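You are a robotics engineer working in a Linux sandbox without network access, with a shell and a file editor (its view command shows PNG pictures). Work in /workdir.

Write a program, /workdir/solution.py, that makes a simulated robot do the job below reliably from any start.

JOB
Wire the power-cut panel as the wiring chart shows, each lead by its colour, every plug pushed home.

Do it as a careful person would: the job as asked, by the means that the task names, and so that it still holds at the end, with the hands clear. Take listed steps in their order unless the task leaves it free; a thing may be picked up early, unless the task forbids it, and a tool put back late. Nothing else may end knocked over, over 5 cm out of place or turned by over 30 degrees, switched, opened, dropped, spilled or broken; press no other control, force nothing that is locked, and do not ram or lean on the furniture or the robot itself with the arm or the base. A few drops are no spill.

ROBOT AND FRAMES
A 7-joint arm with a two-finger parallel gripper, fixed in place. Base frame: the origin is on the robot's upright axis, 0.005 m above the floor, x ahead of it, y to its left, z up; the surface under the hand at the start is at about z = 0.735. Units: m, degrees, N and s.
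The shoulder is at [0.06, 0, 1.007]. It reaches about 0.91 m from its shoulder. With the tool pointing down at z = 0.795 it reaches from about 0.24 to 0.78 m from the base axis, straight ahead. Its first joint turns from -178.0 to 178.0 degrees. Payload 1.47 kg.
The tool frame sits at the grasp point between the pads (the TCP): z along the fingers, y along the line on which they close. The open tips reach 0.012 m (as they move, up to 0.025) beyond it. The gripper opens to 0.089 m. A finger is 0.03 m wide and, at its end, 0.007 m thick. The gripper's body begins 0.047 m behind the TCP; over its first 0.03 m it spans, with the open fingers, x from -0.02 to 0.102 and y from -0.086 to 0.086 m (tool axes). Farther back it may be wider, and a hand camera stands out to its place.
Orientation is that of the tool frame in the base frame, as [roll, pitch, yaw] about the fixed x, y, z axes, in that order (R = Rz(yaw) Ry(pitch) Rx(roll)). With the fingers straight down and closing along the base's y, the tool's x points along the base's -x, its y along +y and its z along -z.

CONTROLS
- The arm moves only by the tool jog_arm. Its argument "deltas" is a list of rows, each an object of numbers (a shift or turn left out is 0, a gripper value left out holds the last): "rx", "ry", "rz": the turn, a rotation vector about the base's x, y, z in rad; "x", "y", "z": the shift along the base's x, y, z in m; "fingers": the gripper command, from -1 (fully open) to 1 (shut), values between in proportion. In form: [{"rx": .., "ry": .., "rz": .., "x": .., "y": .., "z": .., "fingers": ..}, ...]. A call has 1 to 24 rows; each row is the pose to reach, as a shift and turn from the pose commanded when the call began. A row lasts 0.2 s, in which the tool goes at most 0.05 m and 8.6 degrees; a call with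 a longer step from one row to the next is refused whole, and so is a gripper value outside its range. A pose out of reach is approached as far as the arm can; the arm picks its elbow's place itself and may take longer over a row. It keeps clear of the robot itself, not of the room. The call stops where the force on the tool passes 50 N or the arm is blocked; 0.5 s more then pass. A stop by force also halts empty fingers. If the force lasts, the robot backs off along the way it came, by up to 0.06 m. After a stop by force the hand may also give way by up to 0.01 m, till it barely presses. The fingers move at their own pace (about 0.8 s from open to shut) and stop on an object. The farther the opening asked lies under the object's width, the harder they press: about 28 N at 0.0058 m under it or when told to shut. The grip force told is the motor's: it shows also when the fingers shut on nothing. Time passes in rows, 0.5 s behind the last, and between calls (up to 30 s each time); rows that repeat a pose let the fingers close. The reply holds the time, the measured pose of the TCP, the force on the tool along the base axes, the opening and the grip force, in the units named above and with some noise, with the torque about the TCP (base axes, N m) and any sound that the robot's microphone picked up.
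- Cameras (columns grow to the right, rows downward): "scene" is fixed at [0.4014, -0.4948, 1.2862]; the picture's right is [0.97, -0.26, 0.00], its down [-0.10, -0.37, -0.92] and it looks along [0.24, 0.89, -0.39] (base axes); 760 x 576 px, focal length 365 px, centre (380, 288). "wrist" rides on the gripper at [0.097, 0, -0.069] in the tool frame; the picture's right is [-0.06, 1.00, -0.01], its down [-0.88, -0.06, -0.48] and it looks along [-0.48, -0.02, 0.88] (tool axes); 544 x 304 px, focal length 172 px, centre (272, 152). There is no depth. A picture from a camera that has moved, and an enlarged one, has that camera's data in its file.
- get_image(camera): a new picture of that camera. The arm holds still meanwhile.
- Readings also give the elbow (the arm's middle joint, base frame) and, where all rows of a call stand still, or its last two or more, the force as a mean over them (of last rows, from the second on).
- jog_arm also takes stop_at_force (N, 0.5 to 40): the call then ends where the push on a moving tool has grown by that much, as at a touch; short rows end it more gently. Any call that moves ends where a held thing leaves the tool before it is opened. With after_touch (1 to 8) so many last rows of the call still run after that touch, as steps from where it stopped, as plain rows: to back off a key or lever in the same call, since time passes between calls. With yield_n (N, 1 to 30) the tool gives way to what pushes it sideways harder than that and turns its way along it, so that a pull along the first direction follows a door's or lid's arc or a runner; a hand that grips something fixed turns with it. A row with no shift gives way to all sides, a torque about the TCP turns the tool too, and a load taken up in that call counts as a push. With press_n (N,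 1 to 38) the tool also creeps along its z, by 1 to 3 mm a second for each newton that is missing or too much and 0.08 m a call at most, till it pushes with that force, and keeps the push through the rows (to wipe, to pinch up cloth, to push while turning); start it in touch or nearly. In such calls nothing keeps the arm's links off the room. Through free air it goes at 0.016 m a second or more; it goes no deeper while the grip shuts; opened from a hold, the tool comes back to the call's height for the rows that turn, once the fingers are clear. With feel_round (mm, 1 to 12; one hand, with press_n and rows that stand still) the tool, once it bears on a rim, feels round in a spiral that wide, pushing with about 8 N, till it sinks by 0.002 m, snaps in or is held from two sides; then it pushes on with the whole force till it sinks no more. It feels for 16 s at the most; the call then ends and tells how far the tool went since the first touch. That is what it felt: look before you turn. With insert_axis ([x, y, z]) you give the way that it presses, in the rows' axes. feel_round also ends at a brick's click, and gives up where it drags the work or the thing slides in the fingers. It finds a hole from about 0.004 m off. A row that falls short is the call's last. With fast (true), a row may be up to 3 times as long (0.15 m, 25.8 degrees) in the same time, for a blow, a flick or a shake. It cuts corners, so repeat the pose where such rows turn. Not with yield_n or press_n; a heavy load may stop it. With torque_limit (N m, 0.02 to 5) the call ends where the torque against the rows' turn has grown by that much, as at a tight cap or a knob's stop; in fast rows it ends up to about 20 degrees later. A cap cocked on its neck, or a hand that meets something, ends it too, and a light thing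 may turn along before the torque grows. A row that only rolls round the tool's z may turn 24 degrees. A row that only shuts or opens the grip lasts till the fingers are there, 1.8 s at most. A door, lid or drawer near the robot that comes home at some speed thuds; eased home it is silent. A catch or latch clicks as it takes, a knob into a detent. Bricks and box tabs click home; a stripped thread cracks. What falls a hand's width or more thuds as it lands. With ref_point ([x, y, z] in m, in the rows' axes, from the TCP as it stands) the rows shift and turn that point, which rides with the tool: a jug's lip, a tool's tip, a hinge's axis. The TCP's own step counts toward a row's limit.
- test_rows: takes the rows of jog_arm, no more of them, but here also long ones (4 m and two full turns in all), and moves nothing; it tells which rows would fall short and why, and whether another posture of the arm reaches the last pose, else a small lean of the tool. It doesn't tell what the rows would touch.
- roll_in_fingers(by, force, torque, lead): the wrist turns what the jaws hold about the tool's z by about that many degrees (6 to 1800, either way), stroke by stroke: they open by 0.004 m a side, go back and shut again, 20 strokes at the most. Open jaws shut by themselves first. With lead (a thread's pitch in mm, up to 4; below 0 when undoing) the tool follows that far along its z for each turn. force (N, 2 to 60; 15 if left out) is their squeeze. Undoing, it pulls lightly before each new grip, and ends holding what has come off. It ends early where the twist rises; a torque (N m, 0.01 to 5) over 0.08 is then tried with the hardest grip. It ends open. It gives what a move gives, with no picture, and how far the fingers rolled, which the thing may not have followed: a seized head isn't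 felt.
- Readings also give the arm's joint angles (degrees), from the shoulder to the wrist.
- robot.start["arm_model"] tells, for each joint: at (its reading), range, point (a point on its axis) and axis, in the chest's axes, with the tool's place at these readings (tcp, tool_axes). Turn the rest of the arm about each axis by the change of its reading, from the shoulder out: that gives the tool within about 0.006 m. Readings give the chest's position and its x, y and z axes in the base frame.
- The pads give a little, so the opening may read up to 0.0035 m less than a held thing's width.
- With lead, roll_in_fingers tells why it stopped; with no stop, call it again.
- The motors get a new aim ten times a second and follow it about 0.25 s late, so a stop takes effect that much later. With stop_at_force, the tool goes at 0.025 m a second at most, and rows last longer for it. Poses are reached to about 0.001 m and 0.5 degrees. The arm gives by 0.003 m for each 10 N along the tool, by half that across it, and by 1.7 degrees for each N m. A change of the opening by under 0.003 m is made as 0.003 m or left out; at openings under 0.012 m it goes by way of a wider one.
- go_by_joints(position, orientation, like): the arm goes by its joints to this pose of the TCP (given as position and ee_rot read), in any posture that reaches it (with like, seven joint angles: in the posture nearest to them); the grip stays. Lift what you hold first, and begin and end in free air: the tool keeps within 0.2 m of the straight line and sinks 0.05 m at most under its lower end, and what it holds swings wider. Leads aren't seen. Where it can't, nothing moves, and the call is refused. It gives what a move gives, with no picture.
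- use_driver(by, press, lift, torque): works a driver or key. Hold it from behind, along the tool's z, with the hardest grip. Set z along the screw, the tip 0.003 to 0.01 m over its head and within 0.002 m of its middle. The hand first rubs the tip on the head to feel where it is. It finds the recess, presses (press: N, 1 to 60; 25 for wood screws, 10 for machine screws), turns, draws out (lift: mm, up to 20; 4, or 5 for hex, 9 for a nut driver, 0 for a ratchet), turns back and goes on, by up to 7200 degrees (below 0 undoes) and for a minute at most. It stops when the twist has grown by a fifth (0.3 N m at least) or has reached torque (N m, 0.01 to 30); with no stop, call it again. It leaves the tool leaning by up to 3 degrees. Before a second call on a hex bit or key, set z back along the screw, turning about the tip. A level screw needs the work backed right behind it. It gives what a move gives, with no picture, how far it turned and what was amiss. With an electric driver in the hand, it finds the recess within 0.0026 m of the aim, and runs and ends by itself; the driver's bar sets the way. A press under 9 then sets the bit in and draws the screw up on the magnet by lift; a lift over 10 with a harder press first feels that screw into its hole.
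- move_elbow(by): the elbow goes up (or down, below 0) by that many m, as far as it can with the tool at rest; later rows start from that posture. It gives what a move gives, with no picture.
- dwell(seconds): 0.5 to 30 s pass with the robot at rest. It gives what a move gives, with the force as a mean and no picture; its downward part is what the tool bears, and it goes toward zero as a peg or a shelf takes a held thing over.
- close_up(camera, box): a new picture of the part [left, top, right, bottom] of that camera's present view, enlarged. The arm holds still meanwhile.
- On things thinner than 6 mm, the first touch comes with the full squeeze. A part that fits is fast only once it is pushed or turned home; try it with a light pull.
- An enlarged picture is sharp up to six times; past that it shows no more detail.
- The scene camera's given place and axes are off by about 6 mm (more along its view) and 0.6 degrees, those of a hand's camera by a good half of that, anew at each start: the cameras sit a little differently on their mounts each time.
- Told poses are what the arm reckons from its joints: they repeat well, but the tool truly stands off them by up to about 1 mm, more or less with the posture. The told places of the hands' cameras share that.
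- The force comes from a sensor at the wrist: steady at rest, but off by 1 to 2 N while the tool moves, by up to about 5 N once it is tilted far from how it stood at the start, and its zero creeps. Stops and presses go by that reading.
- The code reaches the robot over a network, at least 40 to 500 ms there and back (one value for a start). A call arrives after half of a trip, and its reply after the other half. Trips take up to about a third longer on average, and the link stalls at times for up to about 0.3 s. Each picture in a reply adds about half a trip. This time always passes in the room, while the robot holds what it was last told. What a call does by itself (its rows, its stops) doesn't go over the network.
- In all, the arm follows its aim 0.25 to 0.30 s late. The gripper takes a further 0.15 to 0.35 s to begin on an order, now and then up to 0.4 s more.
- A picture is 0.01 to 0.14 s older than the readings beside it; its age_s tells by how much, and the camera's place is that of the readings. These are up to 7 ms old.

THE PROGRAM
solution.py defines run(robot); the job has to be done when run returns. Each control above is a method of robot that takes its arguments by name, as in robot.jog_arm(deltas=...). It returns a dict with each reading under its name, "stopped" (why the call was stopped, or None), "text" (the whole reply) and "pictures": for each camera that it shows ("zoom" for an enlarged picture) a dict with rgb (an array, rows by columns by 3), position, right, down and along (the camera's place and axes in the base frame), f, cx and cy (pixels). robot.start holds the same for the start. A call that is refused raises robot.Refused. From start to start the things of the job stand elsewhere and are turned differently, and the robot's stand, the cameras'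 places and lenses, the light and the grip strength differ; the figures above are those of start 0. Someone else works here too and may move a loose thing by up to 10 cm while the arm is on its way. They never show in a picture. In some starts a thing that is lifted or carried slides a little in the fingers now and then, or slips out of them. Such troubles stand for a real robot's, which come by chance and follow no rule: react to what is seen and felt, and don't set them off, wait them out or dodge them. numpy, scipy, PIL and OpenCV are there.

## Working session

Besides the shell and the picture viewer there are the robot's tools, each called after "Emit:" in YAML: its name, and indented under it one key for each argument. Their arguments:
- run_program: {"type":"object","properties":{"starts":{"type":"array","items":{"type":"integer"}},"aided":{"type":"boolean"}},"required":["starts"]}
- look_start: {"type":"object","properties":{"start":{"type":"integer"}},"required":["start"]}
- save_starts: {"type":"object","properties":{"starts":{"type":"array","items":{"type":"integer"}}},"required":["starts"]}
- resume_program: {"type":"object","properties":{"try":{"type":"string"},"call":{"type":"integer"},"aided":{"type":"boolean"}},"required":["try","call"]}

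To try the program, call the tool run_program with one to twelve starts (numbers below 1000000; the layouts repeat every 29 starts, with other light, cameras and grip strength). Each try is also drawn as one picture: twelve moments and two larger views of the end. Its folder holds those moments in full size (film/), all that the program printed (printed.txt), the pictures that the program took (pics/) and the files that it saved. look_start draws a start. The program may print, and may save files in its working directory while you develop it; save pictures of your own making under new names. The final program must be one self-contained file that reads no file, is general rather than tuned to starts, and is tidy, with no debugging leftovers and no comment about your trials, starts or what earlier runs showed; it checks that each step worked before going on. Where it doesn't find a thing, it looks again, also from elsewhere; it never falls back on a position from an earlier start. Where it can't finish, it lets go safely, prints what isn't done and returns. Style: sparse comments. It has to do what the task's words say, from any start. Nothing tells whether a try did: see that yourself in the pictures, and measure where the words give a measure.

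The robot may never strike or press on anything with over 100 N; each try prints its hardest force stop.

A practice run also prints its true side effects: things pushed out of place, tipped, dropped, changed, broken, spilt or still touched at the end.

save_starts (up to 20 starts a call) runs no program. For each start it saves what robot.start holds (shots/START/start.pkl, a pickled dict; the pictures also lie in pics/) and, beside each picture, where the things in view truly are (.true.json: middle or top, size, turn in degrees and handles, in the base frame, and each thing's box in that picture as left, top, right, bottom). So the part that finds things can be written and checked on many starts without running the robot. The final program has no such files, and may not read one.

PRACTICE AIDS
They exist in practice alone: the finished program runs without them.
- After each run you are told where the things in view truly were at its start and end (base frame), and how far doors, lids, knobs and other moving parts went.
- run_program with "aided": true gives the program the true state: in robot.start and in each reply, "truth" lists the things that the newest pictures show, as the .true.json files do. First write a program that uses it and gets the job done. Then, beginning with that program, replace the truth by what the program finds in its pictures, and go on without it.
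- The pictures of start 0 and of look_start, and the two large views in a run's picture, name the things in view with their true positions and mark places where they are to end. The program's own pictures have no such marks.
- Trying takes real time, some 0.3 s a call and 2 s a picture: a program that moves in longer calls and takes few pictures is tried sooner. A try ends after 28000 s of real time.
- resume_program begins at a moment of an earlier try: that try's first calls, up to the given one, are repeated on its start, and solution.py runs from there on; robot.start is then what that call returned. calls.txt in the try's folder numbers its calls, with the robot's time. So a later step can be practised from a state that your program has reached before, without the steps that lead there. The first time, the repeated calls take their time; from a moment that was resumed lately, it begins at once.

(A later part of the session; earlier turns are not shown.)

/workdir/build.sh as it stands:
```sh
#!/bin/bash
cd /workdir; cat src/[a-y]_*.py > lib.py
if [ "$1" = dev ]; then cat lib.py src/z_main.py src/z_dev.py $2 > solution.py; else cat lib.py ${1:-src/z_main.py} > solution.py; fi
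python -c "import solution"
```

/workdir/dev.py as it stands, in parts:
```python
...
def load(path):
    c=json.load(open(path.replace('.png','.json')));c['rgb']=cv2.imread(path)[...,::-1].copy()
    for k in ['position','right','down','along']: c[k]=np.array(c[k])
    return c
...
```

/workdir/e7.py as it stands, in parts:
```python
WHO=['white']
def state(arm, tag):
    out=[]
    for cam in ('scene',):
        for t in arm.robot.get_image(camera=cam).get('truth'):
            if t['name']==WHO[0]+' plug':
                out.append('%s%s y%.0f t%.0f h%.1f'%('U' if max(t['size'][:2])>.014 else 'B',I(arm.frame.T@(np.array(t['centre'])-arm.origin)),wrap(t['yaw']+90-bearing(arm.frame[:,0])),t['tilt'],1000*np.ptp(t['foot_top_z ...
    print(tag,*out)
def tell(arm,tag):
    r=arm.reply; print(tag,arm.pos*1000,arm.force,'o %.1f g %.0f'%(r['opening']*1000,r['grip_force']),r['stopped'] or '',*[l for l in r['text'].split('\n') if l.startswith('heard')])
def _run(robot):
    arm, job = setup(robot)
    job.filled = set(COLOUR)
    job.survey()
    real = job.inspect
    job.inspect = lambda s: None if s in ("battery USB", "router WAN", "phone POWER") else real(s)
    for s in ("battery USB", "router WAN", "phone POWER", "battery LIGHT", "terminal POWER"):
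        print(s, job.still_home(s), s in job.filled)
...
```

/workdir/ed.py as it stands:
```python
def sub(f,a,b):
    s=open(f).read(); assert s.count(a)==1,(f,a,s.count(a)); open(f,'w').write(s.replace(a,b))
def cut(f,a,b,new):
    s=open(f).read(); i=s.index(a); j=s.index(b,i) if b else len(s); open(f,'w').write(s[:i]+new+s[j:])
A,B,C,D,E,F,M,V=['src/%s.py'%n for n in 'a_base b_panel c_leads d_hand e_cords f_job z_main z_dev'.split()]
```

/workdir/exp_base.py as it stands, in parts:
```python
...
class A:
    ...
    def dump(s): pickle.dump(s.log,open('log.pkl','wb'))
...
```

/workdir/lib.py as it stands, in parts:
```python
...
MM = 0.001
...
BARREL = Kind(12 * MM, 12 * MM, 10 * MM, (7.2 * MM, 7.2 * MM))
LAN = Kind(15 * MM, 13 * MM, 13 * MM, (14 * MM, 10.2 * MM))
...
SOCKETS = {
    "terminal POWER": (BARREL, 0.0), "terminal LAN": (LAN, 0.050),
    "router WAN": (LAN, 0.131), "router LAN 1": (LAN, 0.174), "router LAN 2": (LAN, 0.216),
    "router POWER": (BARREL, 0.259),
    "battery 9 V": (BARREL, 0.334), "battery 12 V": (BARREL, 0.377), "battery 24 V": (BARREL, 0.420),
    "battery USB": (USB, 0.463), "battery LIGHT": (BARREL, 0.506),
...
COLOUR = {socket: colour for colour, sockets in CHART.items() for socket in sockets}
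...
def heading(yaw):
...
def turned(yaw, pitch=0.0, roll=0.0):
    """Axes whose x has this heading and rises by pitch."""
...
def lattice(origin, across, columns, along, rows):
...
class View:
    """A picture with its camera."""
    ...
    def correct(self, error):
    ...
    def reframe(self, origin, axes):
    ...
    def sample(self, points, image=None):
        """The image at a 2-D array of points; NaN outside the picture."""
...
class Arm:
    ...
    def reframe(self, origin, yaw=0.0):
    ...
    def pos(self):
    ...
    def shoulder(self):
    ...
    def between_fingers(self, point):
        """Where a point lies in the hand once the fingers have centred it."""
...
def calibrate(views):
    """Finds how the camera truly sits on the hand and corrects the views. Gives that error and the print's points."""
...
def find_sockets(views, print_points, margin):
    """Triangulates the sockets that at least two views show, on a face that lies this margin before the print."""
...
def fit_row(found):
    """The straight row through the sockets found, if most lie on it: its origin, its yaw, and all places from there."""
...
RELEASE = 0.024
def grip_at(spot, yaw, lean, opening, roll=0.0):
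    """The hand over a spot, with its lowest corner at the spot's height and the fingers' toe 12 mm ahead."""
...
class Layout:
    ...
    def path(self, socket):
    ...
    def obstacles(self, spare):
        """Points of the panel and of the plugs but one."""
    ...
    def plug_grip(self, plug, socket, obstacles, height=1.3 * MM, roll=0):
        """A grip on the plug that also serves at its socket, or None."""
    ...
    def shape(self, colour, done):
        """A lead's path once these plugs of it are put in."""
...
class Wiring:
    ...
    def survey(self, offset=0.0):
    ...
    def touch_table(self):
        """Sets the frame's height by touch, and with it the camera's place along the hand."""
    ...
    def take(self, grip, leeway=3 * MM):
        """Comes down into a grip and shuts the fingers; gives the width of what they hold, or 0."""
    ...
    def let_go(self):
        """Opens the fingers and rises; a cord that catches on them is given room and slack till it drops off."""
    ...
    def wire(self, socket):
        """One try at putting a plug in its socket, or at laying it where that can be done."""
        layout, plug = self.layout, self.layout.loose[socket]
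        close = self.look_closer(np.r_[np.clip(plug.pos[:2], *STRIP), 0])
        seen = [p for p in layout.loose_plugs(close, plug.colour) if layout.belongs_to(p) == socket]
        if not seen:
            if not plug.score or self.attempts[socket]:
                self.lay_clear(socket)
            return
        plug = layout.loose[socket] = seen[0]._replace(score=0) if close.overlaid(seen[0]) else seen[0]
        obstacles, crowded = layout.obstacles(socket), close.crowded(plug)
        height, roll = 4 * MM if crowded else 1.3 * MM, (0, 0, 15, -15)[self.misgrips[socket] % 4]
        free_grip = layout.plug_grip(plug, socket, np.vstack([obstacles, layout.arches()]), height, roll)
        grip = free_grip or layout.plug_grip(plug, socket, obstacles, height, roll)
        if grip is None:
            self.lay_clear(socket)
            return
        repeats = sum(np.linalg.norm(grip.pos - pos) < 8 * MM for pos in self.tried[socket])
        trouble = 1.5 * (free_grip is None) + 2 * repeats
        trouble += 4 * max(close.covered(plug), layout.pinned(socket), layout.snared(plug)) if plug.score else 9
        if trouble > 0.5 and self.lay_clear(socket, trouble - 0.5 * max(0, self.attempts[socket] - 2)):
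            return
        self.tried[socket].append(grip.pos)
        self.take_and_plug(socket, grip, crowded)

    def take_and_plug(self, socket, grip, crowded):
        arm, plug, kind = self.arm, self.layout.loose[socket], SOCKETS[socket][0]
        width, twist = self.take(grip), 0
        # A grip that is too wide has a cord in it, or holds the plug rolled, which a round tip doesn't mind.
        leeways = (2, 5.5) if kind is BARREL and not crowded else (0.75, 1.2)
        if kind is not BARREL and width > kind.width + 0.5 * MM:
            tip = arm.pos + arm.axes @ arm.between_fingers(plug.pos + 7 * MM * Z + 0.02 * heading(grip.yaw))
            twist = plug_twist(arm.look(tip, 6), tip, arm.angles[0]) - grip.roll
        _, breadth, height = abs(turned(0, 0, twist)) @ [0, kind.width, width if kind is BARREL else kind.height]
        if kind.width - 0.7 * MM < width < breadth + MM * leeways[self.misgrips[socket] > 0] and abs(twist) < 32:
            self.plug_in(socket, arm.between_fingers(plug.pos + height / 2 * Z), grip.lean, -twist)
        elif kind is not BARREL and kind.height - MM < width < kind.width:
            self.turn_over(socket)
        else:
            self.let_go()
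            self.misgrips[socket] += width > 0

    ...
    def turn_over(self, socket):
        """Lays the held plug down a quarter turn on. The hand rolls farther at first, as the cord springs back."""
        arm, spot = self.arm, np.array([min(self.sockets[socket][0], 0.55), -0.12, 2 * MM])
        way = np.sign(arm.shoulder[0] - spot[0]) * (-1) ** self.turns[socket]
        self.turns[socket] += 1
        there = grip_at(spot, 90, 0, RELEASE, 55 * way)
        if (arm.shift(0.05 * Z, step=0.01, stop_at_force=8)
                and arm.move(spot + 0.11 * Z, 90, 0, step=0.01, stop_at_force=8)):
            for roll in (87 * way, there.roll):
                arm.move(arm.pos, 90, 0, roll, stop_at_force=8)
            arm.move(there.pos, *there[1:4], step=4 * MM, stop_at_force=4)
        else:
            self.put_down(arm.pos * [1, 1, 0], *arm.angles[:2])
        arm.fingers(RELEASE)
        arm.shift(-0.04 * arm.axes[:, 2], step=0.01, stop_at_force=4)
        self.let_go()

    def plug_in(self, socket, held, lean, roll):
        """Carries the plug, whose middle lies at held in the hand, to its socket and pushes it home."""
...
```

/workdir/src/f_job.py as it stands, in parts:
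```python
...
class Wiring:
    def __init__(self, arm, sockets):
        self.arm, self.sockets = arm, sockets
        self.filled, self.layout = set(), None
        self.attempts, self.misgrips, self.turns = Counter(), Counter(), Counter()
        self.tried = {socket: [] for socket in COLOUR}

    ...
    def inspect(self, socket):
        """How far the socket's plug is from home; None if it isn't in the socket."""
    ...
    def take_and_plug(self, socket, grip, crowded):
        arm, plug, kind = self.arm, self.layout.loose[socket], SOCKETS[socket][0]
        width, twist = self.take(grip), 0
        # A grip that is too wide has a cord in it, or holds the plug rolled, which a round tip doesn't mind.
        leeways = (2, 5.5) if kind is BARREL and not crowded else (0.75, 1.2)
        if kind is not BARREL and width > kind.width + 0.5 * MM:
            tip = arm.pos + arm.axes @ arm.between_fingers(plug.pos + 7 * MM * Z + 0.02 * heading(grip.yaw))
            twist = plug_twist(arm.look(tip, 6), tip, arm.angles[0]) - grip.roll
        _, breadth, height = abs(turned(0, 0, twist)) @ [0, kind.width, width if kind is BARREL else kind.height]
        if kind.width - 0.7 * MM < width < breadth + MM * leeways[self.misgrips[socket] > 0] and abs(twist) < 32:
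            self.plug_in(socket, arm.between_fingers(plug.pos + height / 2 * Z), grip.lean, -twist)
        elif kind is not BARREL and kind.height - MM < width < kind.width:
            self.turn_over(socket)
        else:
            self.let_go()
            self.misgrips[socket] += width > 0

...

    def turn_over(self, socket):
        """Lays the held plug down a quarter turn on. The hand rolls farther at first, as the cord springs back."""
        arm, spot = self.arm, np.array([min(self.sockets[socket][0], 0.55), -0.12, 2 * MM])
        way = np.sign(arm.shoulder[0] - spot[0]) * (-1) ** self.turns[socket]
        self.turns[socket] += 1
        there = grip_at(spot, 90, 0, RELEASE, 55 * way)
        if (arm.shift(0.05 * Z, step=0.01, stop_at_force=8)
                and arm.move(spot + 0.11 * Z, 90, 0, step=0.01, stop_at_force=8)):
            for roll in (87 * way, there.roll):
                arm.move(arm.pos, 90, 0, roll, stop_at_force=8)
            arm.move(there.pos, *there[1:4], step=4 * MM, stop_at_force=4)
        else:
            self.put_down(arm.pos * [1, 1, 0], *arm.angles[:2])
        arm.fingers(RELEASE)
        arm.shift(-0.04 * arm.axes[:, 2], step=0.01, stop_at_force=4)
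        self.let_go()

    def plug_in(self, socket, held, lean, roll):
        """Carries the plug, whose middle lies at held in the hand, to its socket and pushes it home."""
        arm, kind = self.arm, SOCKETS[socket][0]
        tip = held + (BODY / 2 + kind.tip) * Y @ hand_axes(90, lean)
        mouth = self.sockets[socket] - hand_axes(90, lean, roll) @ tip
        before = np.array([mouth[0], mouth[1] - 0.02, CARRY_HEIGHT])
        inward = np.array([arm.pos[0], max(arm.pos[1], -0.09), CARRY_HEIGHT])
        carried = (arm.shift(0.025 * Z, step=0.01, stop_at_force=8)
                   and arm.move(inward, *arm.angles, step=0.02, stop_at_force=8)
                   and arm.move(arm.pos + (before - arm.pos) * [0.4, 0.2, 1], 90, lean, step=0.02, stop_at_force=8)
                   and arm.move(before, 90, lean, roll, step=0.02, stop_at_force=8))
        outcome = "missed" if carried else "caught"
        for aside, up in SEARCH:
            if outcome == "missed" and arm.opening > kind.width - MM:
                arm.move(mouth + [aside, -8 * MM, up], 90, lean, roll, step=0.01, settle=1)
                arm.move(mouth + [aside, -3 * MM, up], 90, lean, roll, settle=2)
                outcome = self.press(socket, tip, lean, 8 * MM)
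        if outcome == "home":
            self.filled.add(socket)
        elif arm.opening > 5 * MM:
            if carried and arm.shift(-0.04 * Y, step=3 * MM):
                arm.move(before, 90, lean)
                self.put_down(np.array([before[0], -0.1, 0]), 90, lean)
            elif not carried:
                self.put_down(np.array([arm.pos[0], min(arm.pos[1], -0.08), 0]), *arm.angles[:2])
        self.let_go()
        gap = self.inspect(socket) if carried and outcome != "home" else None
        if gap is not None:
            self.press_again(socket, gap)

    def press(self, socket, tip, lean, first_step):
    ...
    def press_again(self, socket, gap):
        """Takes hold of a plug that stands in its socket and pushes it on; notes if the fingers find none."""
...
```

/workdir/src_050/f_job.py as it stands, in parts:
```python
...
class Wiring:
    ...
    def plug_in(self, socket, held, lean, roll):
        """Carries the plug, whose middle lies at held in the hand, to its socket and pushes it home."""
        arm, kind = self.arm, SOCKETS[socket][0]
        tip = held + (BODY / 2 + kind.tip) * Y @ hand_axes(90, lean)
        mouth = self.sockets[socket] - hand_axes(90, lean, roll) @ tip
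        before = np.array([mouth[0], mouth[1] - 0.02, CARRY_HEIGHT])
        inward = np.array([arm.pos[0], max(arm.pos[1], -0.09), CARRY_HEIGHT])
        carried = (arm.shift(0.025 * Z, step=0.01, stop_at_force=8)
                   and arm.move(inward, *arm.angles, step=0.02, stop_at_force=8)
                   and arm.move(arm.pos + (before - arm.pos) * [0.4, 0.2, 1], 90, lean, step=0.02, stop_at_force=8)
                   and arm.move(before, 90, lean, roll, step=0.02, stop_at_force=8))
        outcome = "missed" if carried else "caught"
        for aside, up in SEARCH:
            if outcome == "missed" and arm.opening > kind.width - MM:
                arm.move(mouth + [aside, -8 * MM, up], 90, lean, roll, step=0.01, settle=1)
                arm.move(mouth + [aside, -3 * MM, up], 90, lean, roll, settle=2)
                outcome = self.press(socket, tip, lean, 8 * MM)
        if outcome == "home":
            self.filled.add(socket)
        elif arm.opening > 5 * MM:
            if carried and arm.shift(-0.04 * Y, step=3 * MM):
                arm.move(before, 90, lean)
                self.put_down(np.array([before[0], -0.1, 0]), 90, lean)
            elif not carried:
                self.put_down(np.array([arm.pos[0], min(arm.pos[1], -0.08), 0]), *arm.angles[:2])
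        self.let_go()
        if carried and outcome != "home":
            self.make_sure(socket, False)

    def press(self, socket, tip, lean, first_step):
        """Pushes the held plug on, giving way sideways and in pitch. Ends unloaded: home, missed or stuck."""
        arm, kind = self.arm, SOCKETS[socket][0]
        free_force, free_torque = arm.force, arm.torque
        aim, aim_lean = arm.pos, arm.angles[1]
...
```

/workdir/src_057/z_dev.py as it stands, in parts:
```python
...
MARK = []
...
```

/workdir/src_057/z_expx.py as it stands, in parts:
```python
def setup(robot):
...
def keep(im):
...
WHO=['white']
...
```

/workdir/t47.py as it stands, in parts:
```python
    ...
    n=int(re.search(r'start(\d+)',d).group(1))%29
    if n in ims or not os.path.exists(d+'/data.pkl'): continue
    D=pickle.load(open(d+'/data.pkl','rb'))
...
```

View /workdir/pics/f415.png

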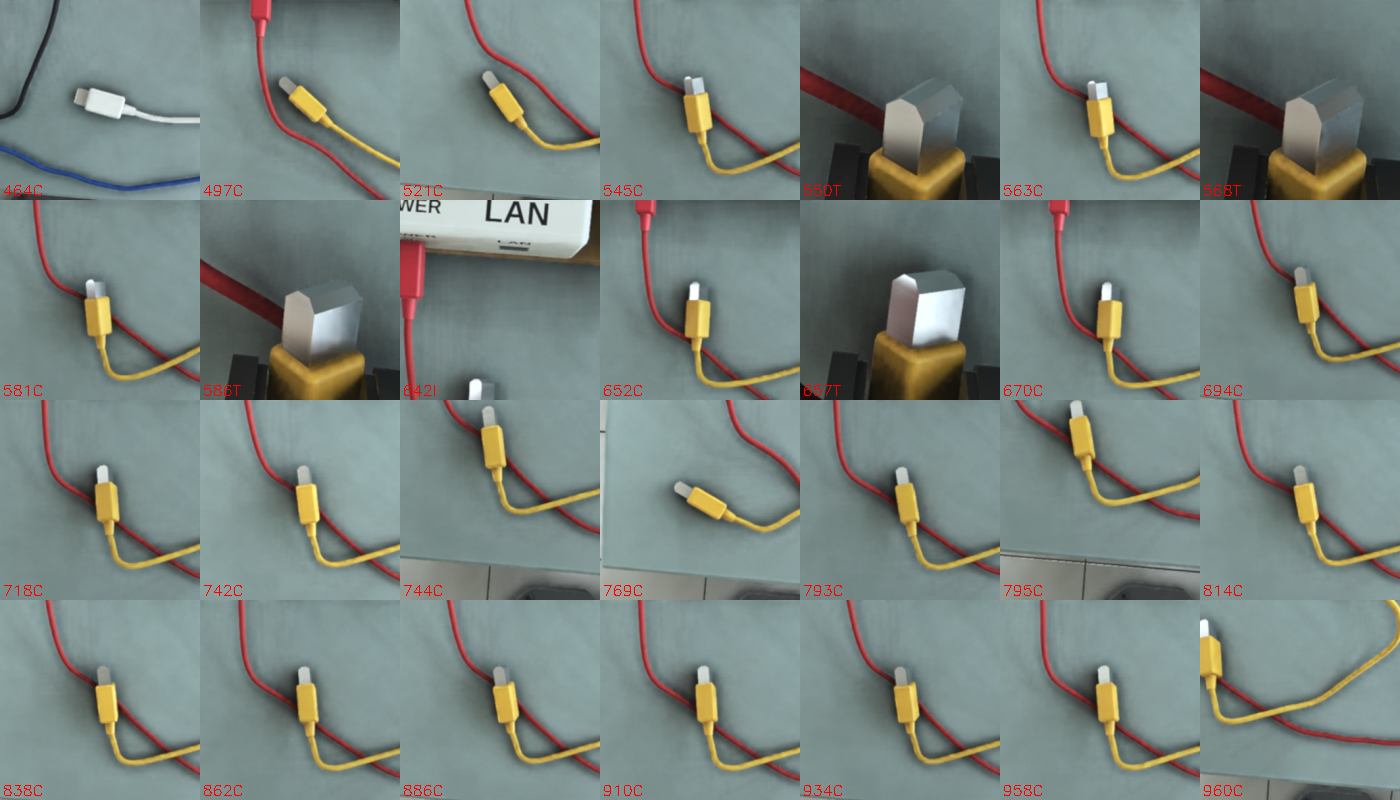

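```bash
cd /workdir && cp solution.py solution_057.py && cat > t51.py <<'EOF'
import glob,cv2,numpy as np,json,os,pickle
from lib import *
d='runs/057_start415'
fs=sorted(glob.glob(d+'/pics/*_zoom.png'),key=lambda f:int(os.path.basename(f).split('_')[0]))
def view(f):
    j=json.load(open(f[:-3]+'json')); j['rgb']=cv2.imread(f)[...,::-1]; return View(j)
vs=[view(f) for f in fs[:14]]
yaw=np.degrees(np.arctan2(*(vs[5].pos-vs[0].pos)[1::-1])); R=turned(yaw)
o=vs[0].pos-R@(np.array([0.03,-0.13,0.195])+0.055*heading(5))
vs=[v.reframe(o,R) for v in vs]
err,pts=calibrate(vs)
o2,y2,so=fit_row(find_sockets(vs,pts,8*MM))
o=o+R@o2;R=R@turned(y2);print(o,yaw+y2)
pickle.dump(dict(frame=dict(origin=o.tolist(),frame=R.tolist(),error=err.tolist(),sockets={k:v.tolist() for k,v in so.items()})),open(d+'/data.pkl','wb'))
allv=[view(f).correct(err).reframe(o,R) for f in fs[14:125]]
out=[]
for v in allv:
    if v.pos[2]>0.35 and v.pos[0]<0.15:
        im=np.nan_to_num(v.sample(lattice(np.array([-0.1,0.01,0.008]),X,np.arange(0,0.42,1.5*MM),-Y,np.arange(0,0.225,1.5*MM))))[...,::-1].astype(np.uint8).copy()
        cv2.putText(im,str(len(out)),(2,140),0,0.5,(0,0,255),1);out.append(im)
out=out[:20];out+=[out[0]*0]*(-len(out)%5)
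cv2.imwrite('pics/g415.png',np.vstack([np.hstack(out[i:i+5]) for i in range(0,len(out),5)]))
EOF
python t51.py
```

```text
[0.17285132 0.68857017 0.74618818] -36.63755201448571
```

View /workdir/pics/g415.png

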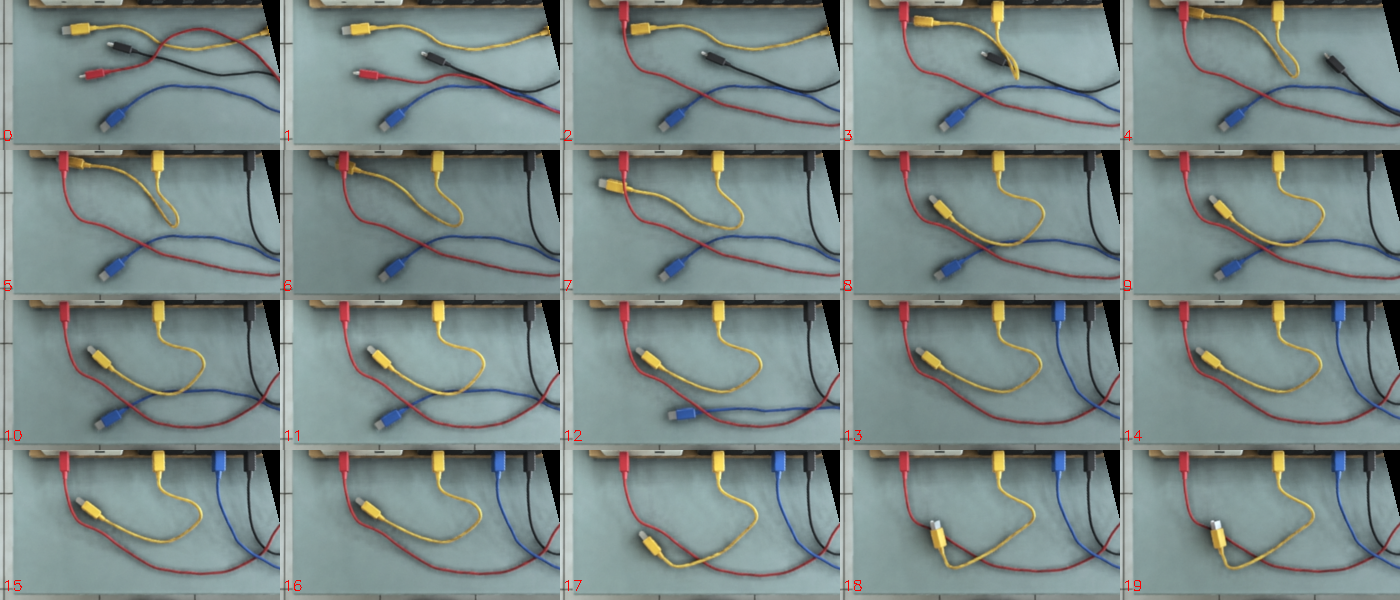

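```bash
cd /workdir && cat > p.py <<'EOF'
from ed import *
sub(F, """        if kind.width - 0.7 * MM < width < breadth + MM * leeways[self.misgrips[socket] > 0] and abs(twist) < 32:
            self.plug_in(socket, arm.between_fingers(plug.pos + height / 2 * Z), grip.lean, -twist)
        elif kind is not BARREL and kind.height - MM < width < kind.width:
            self.turn_over(socket)
""", """        bare = kind.width - 0.7 * MM < width < breadth + MM * leeways[self.misgrips[socket] > 0]
        if bare and abs(twist) < 32:
            self.plug_in(socket, arm.between_fingers(plug.pos + height / 2 * Z), grip.lean, -twist)
        elif bare:
            self.turn_over(socket)
        elif kind is not BARREL and kind.height - MM < width < kind.width:
            self.turns[socket] += 1
            self.turn_over(socket)
""")
sub(F, """        way = np.sign(arm.shoulder[0] - spot[0]) * (-1) ** self.turns[socket]
        self.turns[socket] += 1
""", """        way = np.sign(spot[0] - arm.shoulder[0]) * (-1) ** self.turns[socket]
""")
EOF
python p.py; (cat e_state.py; cat <<'EOF'
WHO[0]='yellow'
def _run(robot):
    arm, job = setup(robot)
    so = "terminal LAN"
    job.filled = set(COLOUR) - {so}
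    job.survey(); job.touch_table()
    real = plug_twist
    def tw(view, tip, yaw):
        r = real(view, tip, yaw); MARK.append('(%d)' % r)
        keep(cv2.resize(view.rgb[:, 120:424, ::-1].astype(np.uint8), (220, 220))); return r
    globals()['plug_twist'] = tw
    for i in range(6):
        job.survey(); job.wire(so); job.attempts[so] += 1
        if so in job.filled: break
EOF
) > e7.py; python mkexp.py 057_start415 e7.py && ./build.sh dev src/z_expx.py
```

```text
(no output)
```

Emit:
resume_program:
  try: "057_start415"
  call: 495

```text
start 415: the program ran to its end; ended at 1504 s after 276 calls; force stops 0; side effects: none; picture: runs/058_start415/film.png
truly, at the start (base frame, m): red lead middle [0.332, 0.446, 0.754]; red plug middle [0.146, 0.583, 0.754], turned 64.0 degrees; red plug middle [0.469, 0.239, 0.754], turned -125.0 degrees; black lead middle [0.308, 0.469, 0.751]; black plug middle [0.203, 0.59, 0.754], turned 38.0 degrees; black plug middle [0.423, 0.357, 0.754], turned -128.0 degrees; yellow lead middle [0.279, 0.552, 0.751]; yellow plug middle [0.168, 0.651, 0.754], turned 60.0 degrees; yellow plug middle [0.406, 0.475, 0.754], turned -108.0 degrees; blue lead middle [0.383, 0.354, 0.75]; blue plug middle [0.13, 0.512, 0.754], turned 93.0 degrees; blue plug middle [0.634, 0.175, 0.754], turned -133.0 degrees; white lead middle [0.613, 0.253, 0.752]; white plug middle [0.498, 0.321, 0.753], turned 54.0 degrees; white plug middle [0.743, 0.231, 0.754], turned -88.0 degrees; green lead middle [0.652, 0.262, 0.752]
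truly, at the end (base frame, m): red lead middle [0.235, 0.486, 0.76]; red plug middle [0.164, 0.677, 0.781], turned -36.0 degrees; red plug middle [0.432, 0.479, 0.782], turned -37.0 degrees; black lead middle [0.369, 0.421, 0.765]; black plug middle [0.372, 0.523, 0.782], turned -37.0 degrees; black plug middle [0.467, 0.453, 0.782], turned -37.0 degrees; yellow lead middle [0.188, 0.536, 0.765]; yellow plug middle [0.075, 0.585, 0.758], turned 141.0 degrees; yellow plug middle [0.271, 0.6, 0.782], turned -35.0 degrees; blue lead middle [0.436, 0.321, 0.76]; blue plug middle [0.338, 0.55, 0.782], turned -36.0 degrees; blue plug middle [0.686, 0.293, 0.782], turned -37.0 degrees; white lead middle [0.549, 0.305, 0.774]; white plug middle [0.536, 0.401, 0.782], turned -37.0 degrees; white plug middle [0.639, 0.325, 0.782], turned -37.0 degrees; green lead middle [0.64, 0.248, 0.758]
yelLr yelLr yelL(-21)wmmmmmsp yelL(-18)wmmsp yelL(-16)wsp yelL~
```

```bash
cd /workdir && grep -v "loads\|^  all\|push" runs/058_start415/log.txt | cut -c1-110 | grep "take\|stuck\|roll"; grep -B8 "press stuck" runs/058_start415/log.txt | tail -9 | cut -c1-100; python - <<'EOF'
import cv2,numpy as np,glob
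v=cv2.imread('runs/058_start415/v.png')
m=np.vstack([cv2.imread(f) for f in sorted(glob.glob('runs/058_start415/maps*.png'))])
m=np.hstack([m[i:i+250,40:220] for i in range(250,len(m),250)])[:,:1100]
cv2.imwrite('pics/m1.png',np.vstack([v[:,:m.shape[1]],m]))
EOF
```

```text
  take [47 -88 33] [142 32 0] True dz 0.1 o 13.0 call 27
  take [42 -139 31] [130 8 0] True dz 0.3 o 13.0 call 51
  take [50 -124 31] [101 8 0] True dz 0.6 o 18.4 call 75
  roll 21
  press stuck 43 N lean -5.2
  take [57 -114 31] [94 8 0] True dz -0.2 o 18.4 call 157
  roll 18
  press stuck 42 N lean -1.6
  take [54 -114 31] [96 8 0] True dz -0.0 o 18.4 call 218
  roll 16
  press stuck 41 N lean -3.6
  take [63 -146 26] [127 0 0] True dz 4.3 o 3.2 call 269
    push [-2.1  4.3 -0.4] [  2.5 -33.6   8.2] False [-2.6 -0.2] 13.0
    push [-2.3  7.3  0.9] [  3.1 -33.5   7.6] False [-3.3 -0.3] 13.3
    push [-2.2 14.2  4.5] [ -0.8 -23.8   5.8] False [-4.4 -0.2] 13.3
    push [-2.2 14.2  4.1] [  2.4 -33.8   8.7] False [-6.1 -0.2] 13.3
    push [-2.2 14.4  4.3] [  3.  -37.8   8.5] False [-5.3 -0.2] 13.3
    push [-2.2 14.5  4.6] [  2.5 -38.6   8.4] False [-4.5 -0. ] 13.3
    push [-2.4 14.5  4.9] [  3.  -41.4   8.6] False [-3.6 -0.1] 13.3
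    push [-2.2 14.5  5. ] [-0.2 -0.9  0.7] False [-3.6  0. ] 13.0
  press stuck 41 N lean -3.6
```

View /workdir/pics/m1.png

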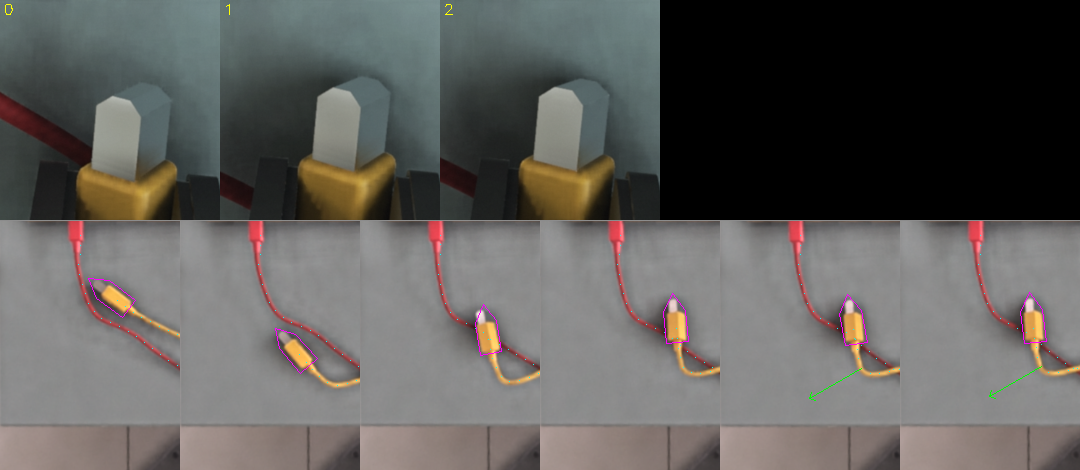

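```bash
cd /workdir && cp src_057/f_job.py src/f_job.py && cat > p.py <<'EOF'
from ed import *
sub(F, """        self.filled, self.layout = set(), None
""", """        self.filled, self.balked, self.layout = set(), set(), None
""")
sub(F, """ - grip.roll
""", """ - grip.roll
            if socket in self.balked:
                # The edges look alike a quarter turn on, and the nearer reading did not fit the socket.
                twist -= 90 * np.sign(twist)
        self.balked.discard(socket)
""")
sub(F, """        if kind.width - 0.7 * MM < width < breadth + MM * leeways[self.misgrips[socket] > 0] and abs(twist) < 32:
            self.plug_in(socket, arm.between_fingers(plug.pos + height / 2 * Z), grip.lean, -twist)
        elif kind is not BARREL and kind.height - MM < width < kind.width:
            self.turn_over(socket)
""", """        if kind.width - 0.7 * MM < width < breadth + MM * leeways[self.misgrips[socket] > 0] and abs(twist) < 32:
            self.plug_in(socket, arm.between_fingers(plug.pos + height / 2 * Z), grip.lean, -twist)
        elif abs(twist) >= 32 and width < np.hypot(kind.width, kind.height):
            self.turn_over(socket, -np.sign(twist))
        elif kind is not BARREL and kind.height - MM < width < kind.width:
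            self.turn_over(socket)
""")
sub(F, "def turn_over(self, socket):", "def turn_over(self, socket, way=0):")
sub(F, "way = np.sign(arm.shoulder[0]", "way = way or np.sign(arm.shoulder[0]")
sub(F, """        gap = self.inspect(socket) if carried and outcome != "home" else None
        if gap is not None:
            self.press_again(socket, gap)
""", """        if carried and outcome != "home":
            gap = self.inspect(socket)
            if gap is not None:
                self.press_again(socket, gap)
            elif roll and self.turns[socket]:
                self.balked.add(socket)
""")
EOF
python p.py; sed -i 's/range(6)/range(10)/' e7.py; python mkexp.py 057_start415 e7.py && ./build.sh dev src/z_expx.py
```

```text
(no output)
```

Emit:
resume_program:
  try: "057_start415"
  call: 495

```text
start 415: the program ran to its end; ended at 1269 s after 141 calls; force stops 0; side effects: none; picture: runs/059_start415/film.png
truly, at the start (base frame, m): red lead middle [0.332, 0.446, 0.754]; red plug middle [0.146, 0.583, 0.754], turned 64.0 degrees; red plug middle [0.469, 0.239, 0.754], turned -125.0 degrees; black lead middle [0.308, 0.469, 0.751]; black plug middle [0.203, 0.59, 0.754], turned 38.0 degrees; black plug middle [0.423, 0.357, 0.754], turned -128.0 degrees; yellow lead middle [0.279, 0.552, 0.751]; yellow plug middle [0.168, 0.651, 0.754], turned 60.0 degrees; yellow plug middle [0.406, 0.475, 0.754], turned -108.0 degrees; blue lead middle [0.383, 0.354, 0.75]; blue plug middle [0.13, 0.512, 0.754], turned 93.0 degrees; blue plug middle [0.634, 0.175, 0.754], turned -133.0 degrees; white lead middle [0.613, 0.253, 0.752]; white plug middle [0.498, 0.321, 0.753], turned 54.0 degrees; white plug middle [0.743, 0.231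, 0.754], turned -88.0 degrees; green lead middle [0.652, 0.262, 0.752]
truly, at the end (base frame, m): red lead middle [0.233, 0.487, 0.76]; red plug middle [0.164, 0.677, 0.781], turned -36.0 degrees; red plug middle [0.432, 0.479, 0.782], turned -37.0 degrees; black lead middle [0.369, 0.421, 0.765]; black plug middle [0.372, 0.523, 0.782], turned -37.0 degrees; black plug middle [0.467, 0.453, 0.782], turned -37.0 degrees; yellow lead middle [0.225, 0.561, 0.774]; yellow plug middle [0.205, 0.649, 0.782], turned 143.0 degrees; yellow plug middle [0.271, 0.6, 0.782], turned -35.0 degrees; blue lead middle [0.436, 0.321, 0.76]; blue plug middle [0.338, 0.55, 0.782], turned -37.0 degrees; blue plug middle [0.686, 0.293, 0.782], turned -37.0 degrees; white lead middle [0.549, 0.305, 0.774]; white plug middle [0.536, 0.401, 0.782], turned -37.0 degrees; white plug middle [0.639, 0.325, 0.782], turned -37.0 degrees; green lead middle [0.64, 0.248, 0.758]
yelLr yelLr yelL(35)r yelL(17) 11(16)w
```

```bash
cd /workdir && grep "press" runs/059_start415/log.txt; cat > p.py <<'EOF'
from ed import *
sub(F, """        height, roll = 4 * MM if crowded else 1.3 * MM, (0, 0, 15, -15)[self.misgrips[socket] % 4]
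""", """        height = 4 * MM if crowded else 1.3 * MM
        roll = (0, 0, 15, -15)[(self.misgrips[socket] + self.turns[socket] // 2) % 4]
""")
EOF
python p.py; sed -i 's/range(10)/range(22)/' e7.py; python mkexp.py 057_start415 e7.py && ./build.sh dev src/z_expx.py
```

```text
  press home 28 N lean 7.1
```

Emit:
resume_program:
  try: "057_start415"
  call: 860

```text
start 415: the program ran to its end; ended at 3075 s after 644 calls; force stops 0; side effects: none; picture: runs/060_start415/film.png
truly, at the start (base frame, m): red lead middle [0.332, 0.446, 0.754]; red plug middle [0.146, 0.583, 0.754], turned 64.0 degrees; red plug middle [0.469, 0.239, 0.754], turned -125.0 degrees; black lead middle [0.308, 0.469, 0.751]; black plug middle [0.203, 0.59, 0.754], turned 38.0 degrees; black plug middle [0.423, 0.357, 0.754], turned -128.0 degrees; yellow lead middle [0.279, 0.552, 0.751]; yellow plug middle [0.168, 0.651, 0.754], turned 60.0 degrees; yellow plug middle [0.406, 0.475, 0.754], turned -108.0 degrees; blue lead middle [0.383, 0.354, 0.75]; blue plug middle [0.13, 0.512, 0.754], turned 93.0 degrees; blue plug middle [0.634, 0.175, 0.754], turned -133.0 degrees; white lead middle [0.613, 0.253, 0.752]; white plug middle [0.498, 0.321, 0.753], turned 54.0 degrees; white plug middle [0.743, 0.231, 0.754], turned -88.0 degrees; green lead middle [0.652, 0.262, 0.752]
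truly, at the end (base frame, m): red lead middle [0.231, 0.488, 0.76]; red plug middle [0.164, 0.677, 0.781], turned -37.0 degrees; red plug middle [0.432, 0.479, 0.782], turned -37.0 degrees; black lead middle [0.369, 0.421, 0.765]; black plug middle [0.372, 0.523, 0.782], turned -37.0 degrees; black plug middle [0.467, 0.453, 0.782], turned -37.0 degrees; yellow lead middle [0.232, 0.519, 0.768]; yellow plug middle [0.192, 0.553, 0.757], turned 130.0 degrees; yellow plug middle [0.271, 0.6, 0.782], turned -35.0 degrees; blue lead middle [0.436, 0.321, 0.759]; blue plug middle [0.338, 0.55, 0.782], turned -36.0 degrees; blue plug middle [0.686, 0.293, 0.782], turned -37.0 degrees; white lead middle [0.549, 0.305, 0.774]; white plug middle [0.536, 0.401, 0.782], turned -37.0 degrees; white plug middle [0.639, 0.325, 0.782], turned -37.0 degrees; green lead middle [0.64, 0.248, 0.758]
yelLr yelLr yelL~ yelLr yelLr yelLmmmmmmp yelLr yelLmmmmmmmp yelLr yelLr yelL~ yelLr yelL~ yelLr yelLr yelLr yelL~ yelLr yelLr yelLmmmmp yelLr yelL~
```

```bash
cd /workdir && cat > p.py <<'EOF'
from ed import *
sub(F, """        height = 4 * MM if crowded else 1.3 * MM
        roll = (0, 0, 15, -15)[(self.misgrips[socket] + self.turns[socket] // 2) % 4]
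""", """        height, roll = 4 * MM if crowded else 1.3 * MM, (0, 0, 15, -15)[self.misgrips[socket] % 4]
""")
sub(F, """            self.turn_over(socket)
""", """            self.turn_from_side(socket)
""")
sub(F, "    def turn_over(self, socket, way=0):", '''    def turn_from_side(self, socket):
        """Turns a plug that is held on its side, each way in turn. A slanting grip lets the hand turn it farther."""
        layout, plug = self.layout, self.layout.loose[socket]
        way = np.sign(self.arm.shoulder[0] - min(self.sockets[socket][0], 0.55)) * (-1) ** self.turns[socket]
        slanting = self.turns[socket] > 1 and layout.plug_grip(plug, socket, layout.obstacles(socket), roll=-30 * way)
        self.turns[socket] += 1
        if slanting:
            self.let_go()
            if self.take(slanting) < SOCKETS[socket][0].height - MM:
                self.let_go()
                return
        self.turn_over(socket, way)

    def turn_over(self, socket, way):''')
sub(F, """        way = way or np.sign(arm.shoulder[0] - spot[0]) * (-1) ** self.turns[socket]
        self.turns[socket] += 1
""", "")
EOF
python p.py; sed -i 's/range(22)/range(14)/' e7.py; python mkexp.py 057_start415 e7.py && ./build.sh dev src/z_expx.py
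```

```text
(no output)
```

Emit:
resume_program:
  try: "057_start415"
  call: 860

```text
start 415: the program ran to its end; ended at 2606 s after 376 calls; force stops 0; side effects: none; picture: runs/061_start415/film.png
truly, at the start (base frame, m): red lead middle [0.332, 0.446, 0.754]; red plug middle [0.146, 0.583, 0.754], turned 64.0 degrees; red plug middle [0.469, 0.239, 0.754], turned -125.0 degrees; black lead middle [0.308, 0.469, 0.751]; black plug middle [0.203, 0.59, 0.754], turned 38.0 degrees; black plug middle [0.423, 0.357, 0.754], turned -128.0 degrees; yellow lead middle [0.279, 0.552, 0.751]; yellow plug middle [0.168, 0.651, 0.754], turned 60.0 degrees; yellow plug middle [0.406, 0.475, 0.754], turned -108.0 degrees; blue lead middle [0.383, 0.354, 0.75]; blue plug middle [0.13, 0.512, 0.754], turned 93.0 degrees; blue plug middle [0.634, 0.175, 0.754], turned -133.0 degrees; white lead middle [0.613, 0.253, 0.752]; white plug middle [0.498, 0.321, 0.753], turned 54.0 degrees; white plug middle [0.743, 0.231, 0.754], turned -88.0 degrees; green lead middle [0.652, 0.262, 0.752]
truly, at the end (base frame, m): red lead middle [0.233, 0.487, 0.76]; red plug middle [0.164, 0.677, 0.781], turned -36.0 degrees; red plug middle [0.432, 0.479, 0.782], turned -37.0 degrees; black lead middle [0.369, 0.421, 0.765]; black plug middle [0.372, 0.523, 0.782], turned -37.0 degrees; black plug middle [0.467, 0.453, 0.782], turned -37.0 degrees; yellow lead middle [0.191, 0.529, 0.765]; yellow plug middle [0.09, 0.574, 0.756], turned 99.0 degrees; yellow plug middle [0.27, 0.601, 0.782], turned -36.0 degrees; blue lead middle [0.436, 0.321, 0.76]; blue plug middle [0.338, 0.55, 0.782], turned -36.0 degrees; blue plug middle [0.686, 0.293,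 0.782], turned -37.0 degrees; white lead middle [0.549, 0.305, 0.774]; white plug middle [0.536, 0.401, 0.782], turned -37.0 degrees; white plug middle [0.639, 0.325, 0.782], turned -37.0 degrees; green lead middle [0.64, 0.248, 0.758]
yelLr yelLr yelL~ yelLr yelLr yelL~ yelLt yelLDt yelLr yelLDt yelLDt yelLt yelLDt yelL~
```

```bash
cd /workdir && grep "take\|press [sh]\|roll\|heard\|left the\|short" runs/061_start415/log.txt | cut -c1-70 | head -40
```

```text
  take [50 -118 31] [98 8 0] True dz 0.6 o 13.0 call 27
  take [45 -133 31] [110 8 0] True dz -0.0 o 13.3 call 51
  take [60 -153 26] [124 0 0] True dz 4.0 o 3.2 call 78
  take [-7 -148 31] [147 8 0] True dz 0.5 o 13.0 call 99
  take [-14 -159 34] [147 8 -30] True dz 0.1 o 14.0 call 106
  take [49 -129 31] [100 8 0] True dz -0.0 o 13.0 call 130
  take [61 -127 34] [100 8 30] True dz 1.2 o 15.1 call 138
  take [130 -142 26] [33 0 0] True dz 0.1 o 3.6 call 164
  take [64 -120 31] [103 8 0] True dz 0.1 o 13.0 call 185
  take [52 -123 34] [103 8 -30] False dz 2.3 o 0.0 call 194
  take [70 -113 31] [85 8 0] True dz -0.5 o 13.3 call 211
      ! row 5: the held thing left the tool [84 -112 36] [ 1.  -0.8  4
  take [83 -114 34] [85 8 30] False dz 2.9 o 0.0 call 218
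  take [58 -109 31] [88 8 0] True dz 1.0 o 14.0 call 236
  take [46 -111 34] [88 14 -30] True dz 2.7 o 13.0 call 246
  take [37 -134 31] [113 8 0] True dz 0.8 o 13.0 call 270
      ! row 2: the held thing left the tool [49 -128 35] [ 0.1 -0.2  1
  take [48 -129 34] [113 8 30] False dz 1.9 o 0.0 call 277
  take [27 -138 31] [114 8 0] True dz 0.2 o 13.0 call 294
      ! row 2: the held thing left the tool [14 -143 36] [-0.8 -0.2  1
  take [16 -143 34] [114 8 -30] False dz 2.7 o 0.0 call 301
  take [30 -132 31] [111 8 0] True dz -0.4 o 13.3 call 318
  take [42 -127 34] [111 8 30] False dz 2.0 o 0.0 call 325
  take [19 -135 31] [116 8 0] True dz -0.0 o 13.3 call 342
      ! row 3: the held thing left the tool [8 -140 34] [-0.5 -0.4  0.
  take [8 -140 34] [116 8 -30] False dz 0.2 o 0.0 call 349
  take [43 -155 26] [135 0 0] True dz 3.9 o 2.2 call 369
```

```bash
cd /workdir && cat > p.py <<'EOF'
from ed import *
cut(F, "    def turn_from_side(self", '        """Lays the held plug down a quarter', "    def turn_over(self, socket, way=0):\n")
sub(F, "self.turn_from_side(socket)", "self.turn_over(socket)")
sub(F, """        there = grip_at(spot, 90, 0, RELEASE, 55 * way)
""", """        way = way or np.sign(arm.shoulder[0] - spot[0]) * (-1) ** self.turns[socket]
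        self.turns[socket] += 1
        there = grip_at(spot, 90, 0, RELEASE, 55 * way)
""")
EOF
python p.py && ./build.sh && cp -r src src_062 && cmp <(head -c $(wc -c < lib.py) runs/059_start415/solution.py) lib.py && echo same-as-059; diff solution_057.py solution.py | grep -c '^[<>]'; grep -n "pickle\|imwrite\|open(\|truth" solution.py; awk 'length > 120' solution.py; md5sum solution.py
```

```text
same-as-059
21
86b1a1befee65d11a0b6624c9bebd1bc  solution.py
```

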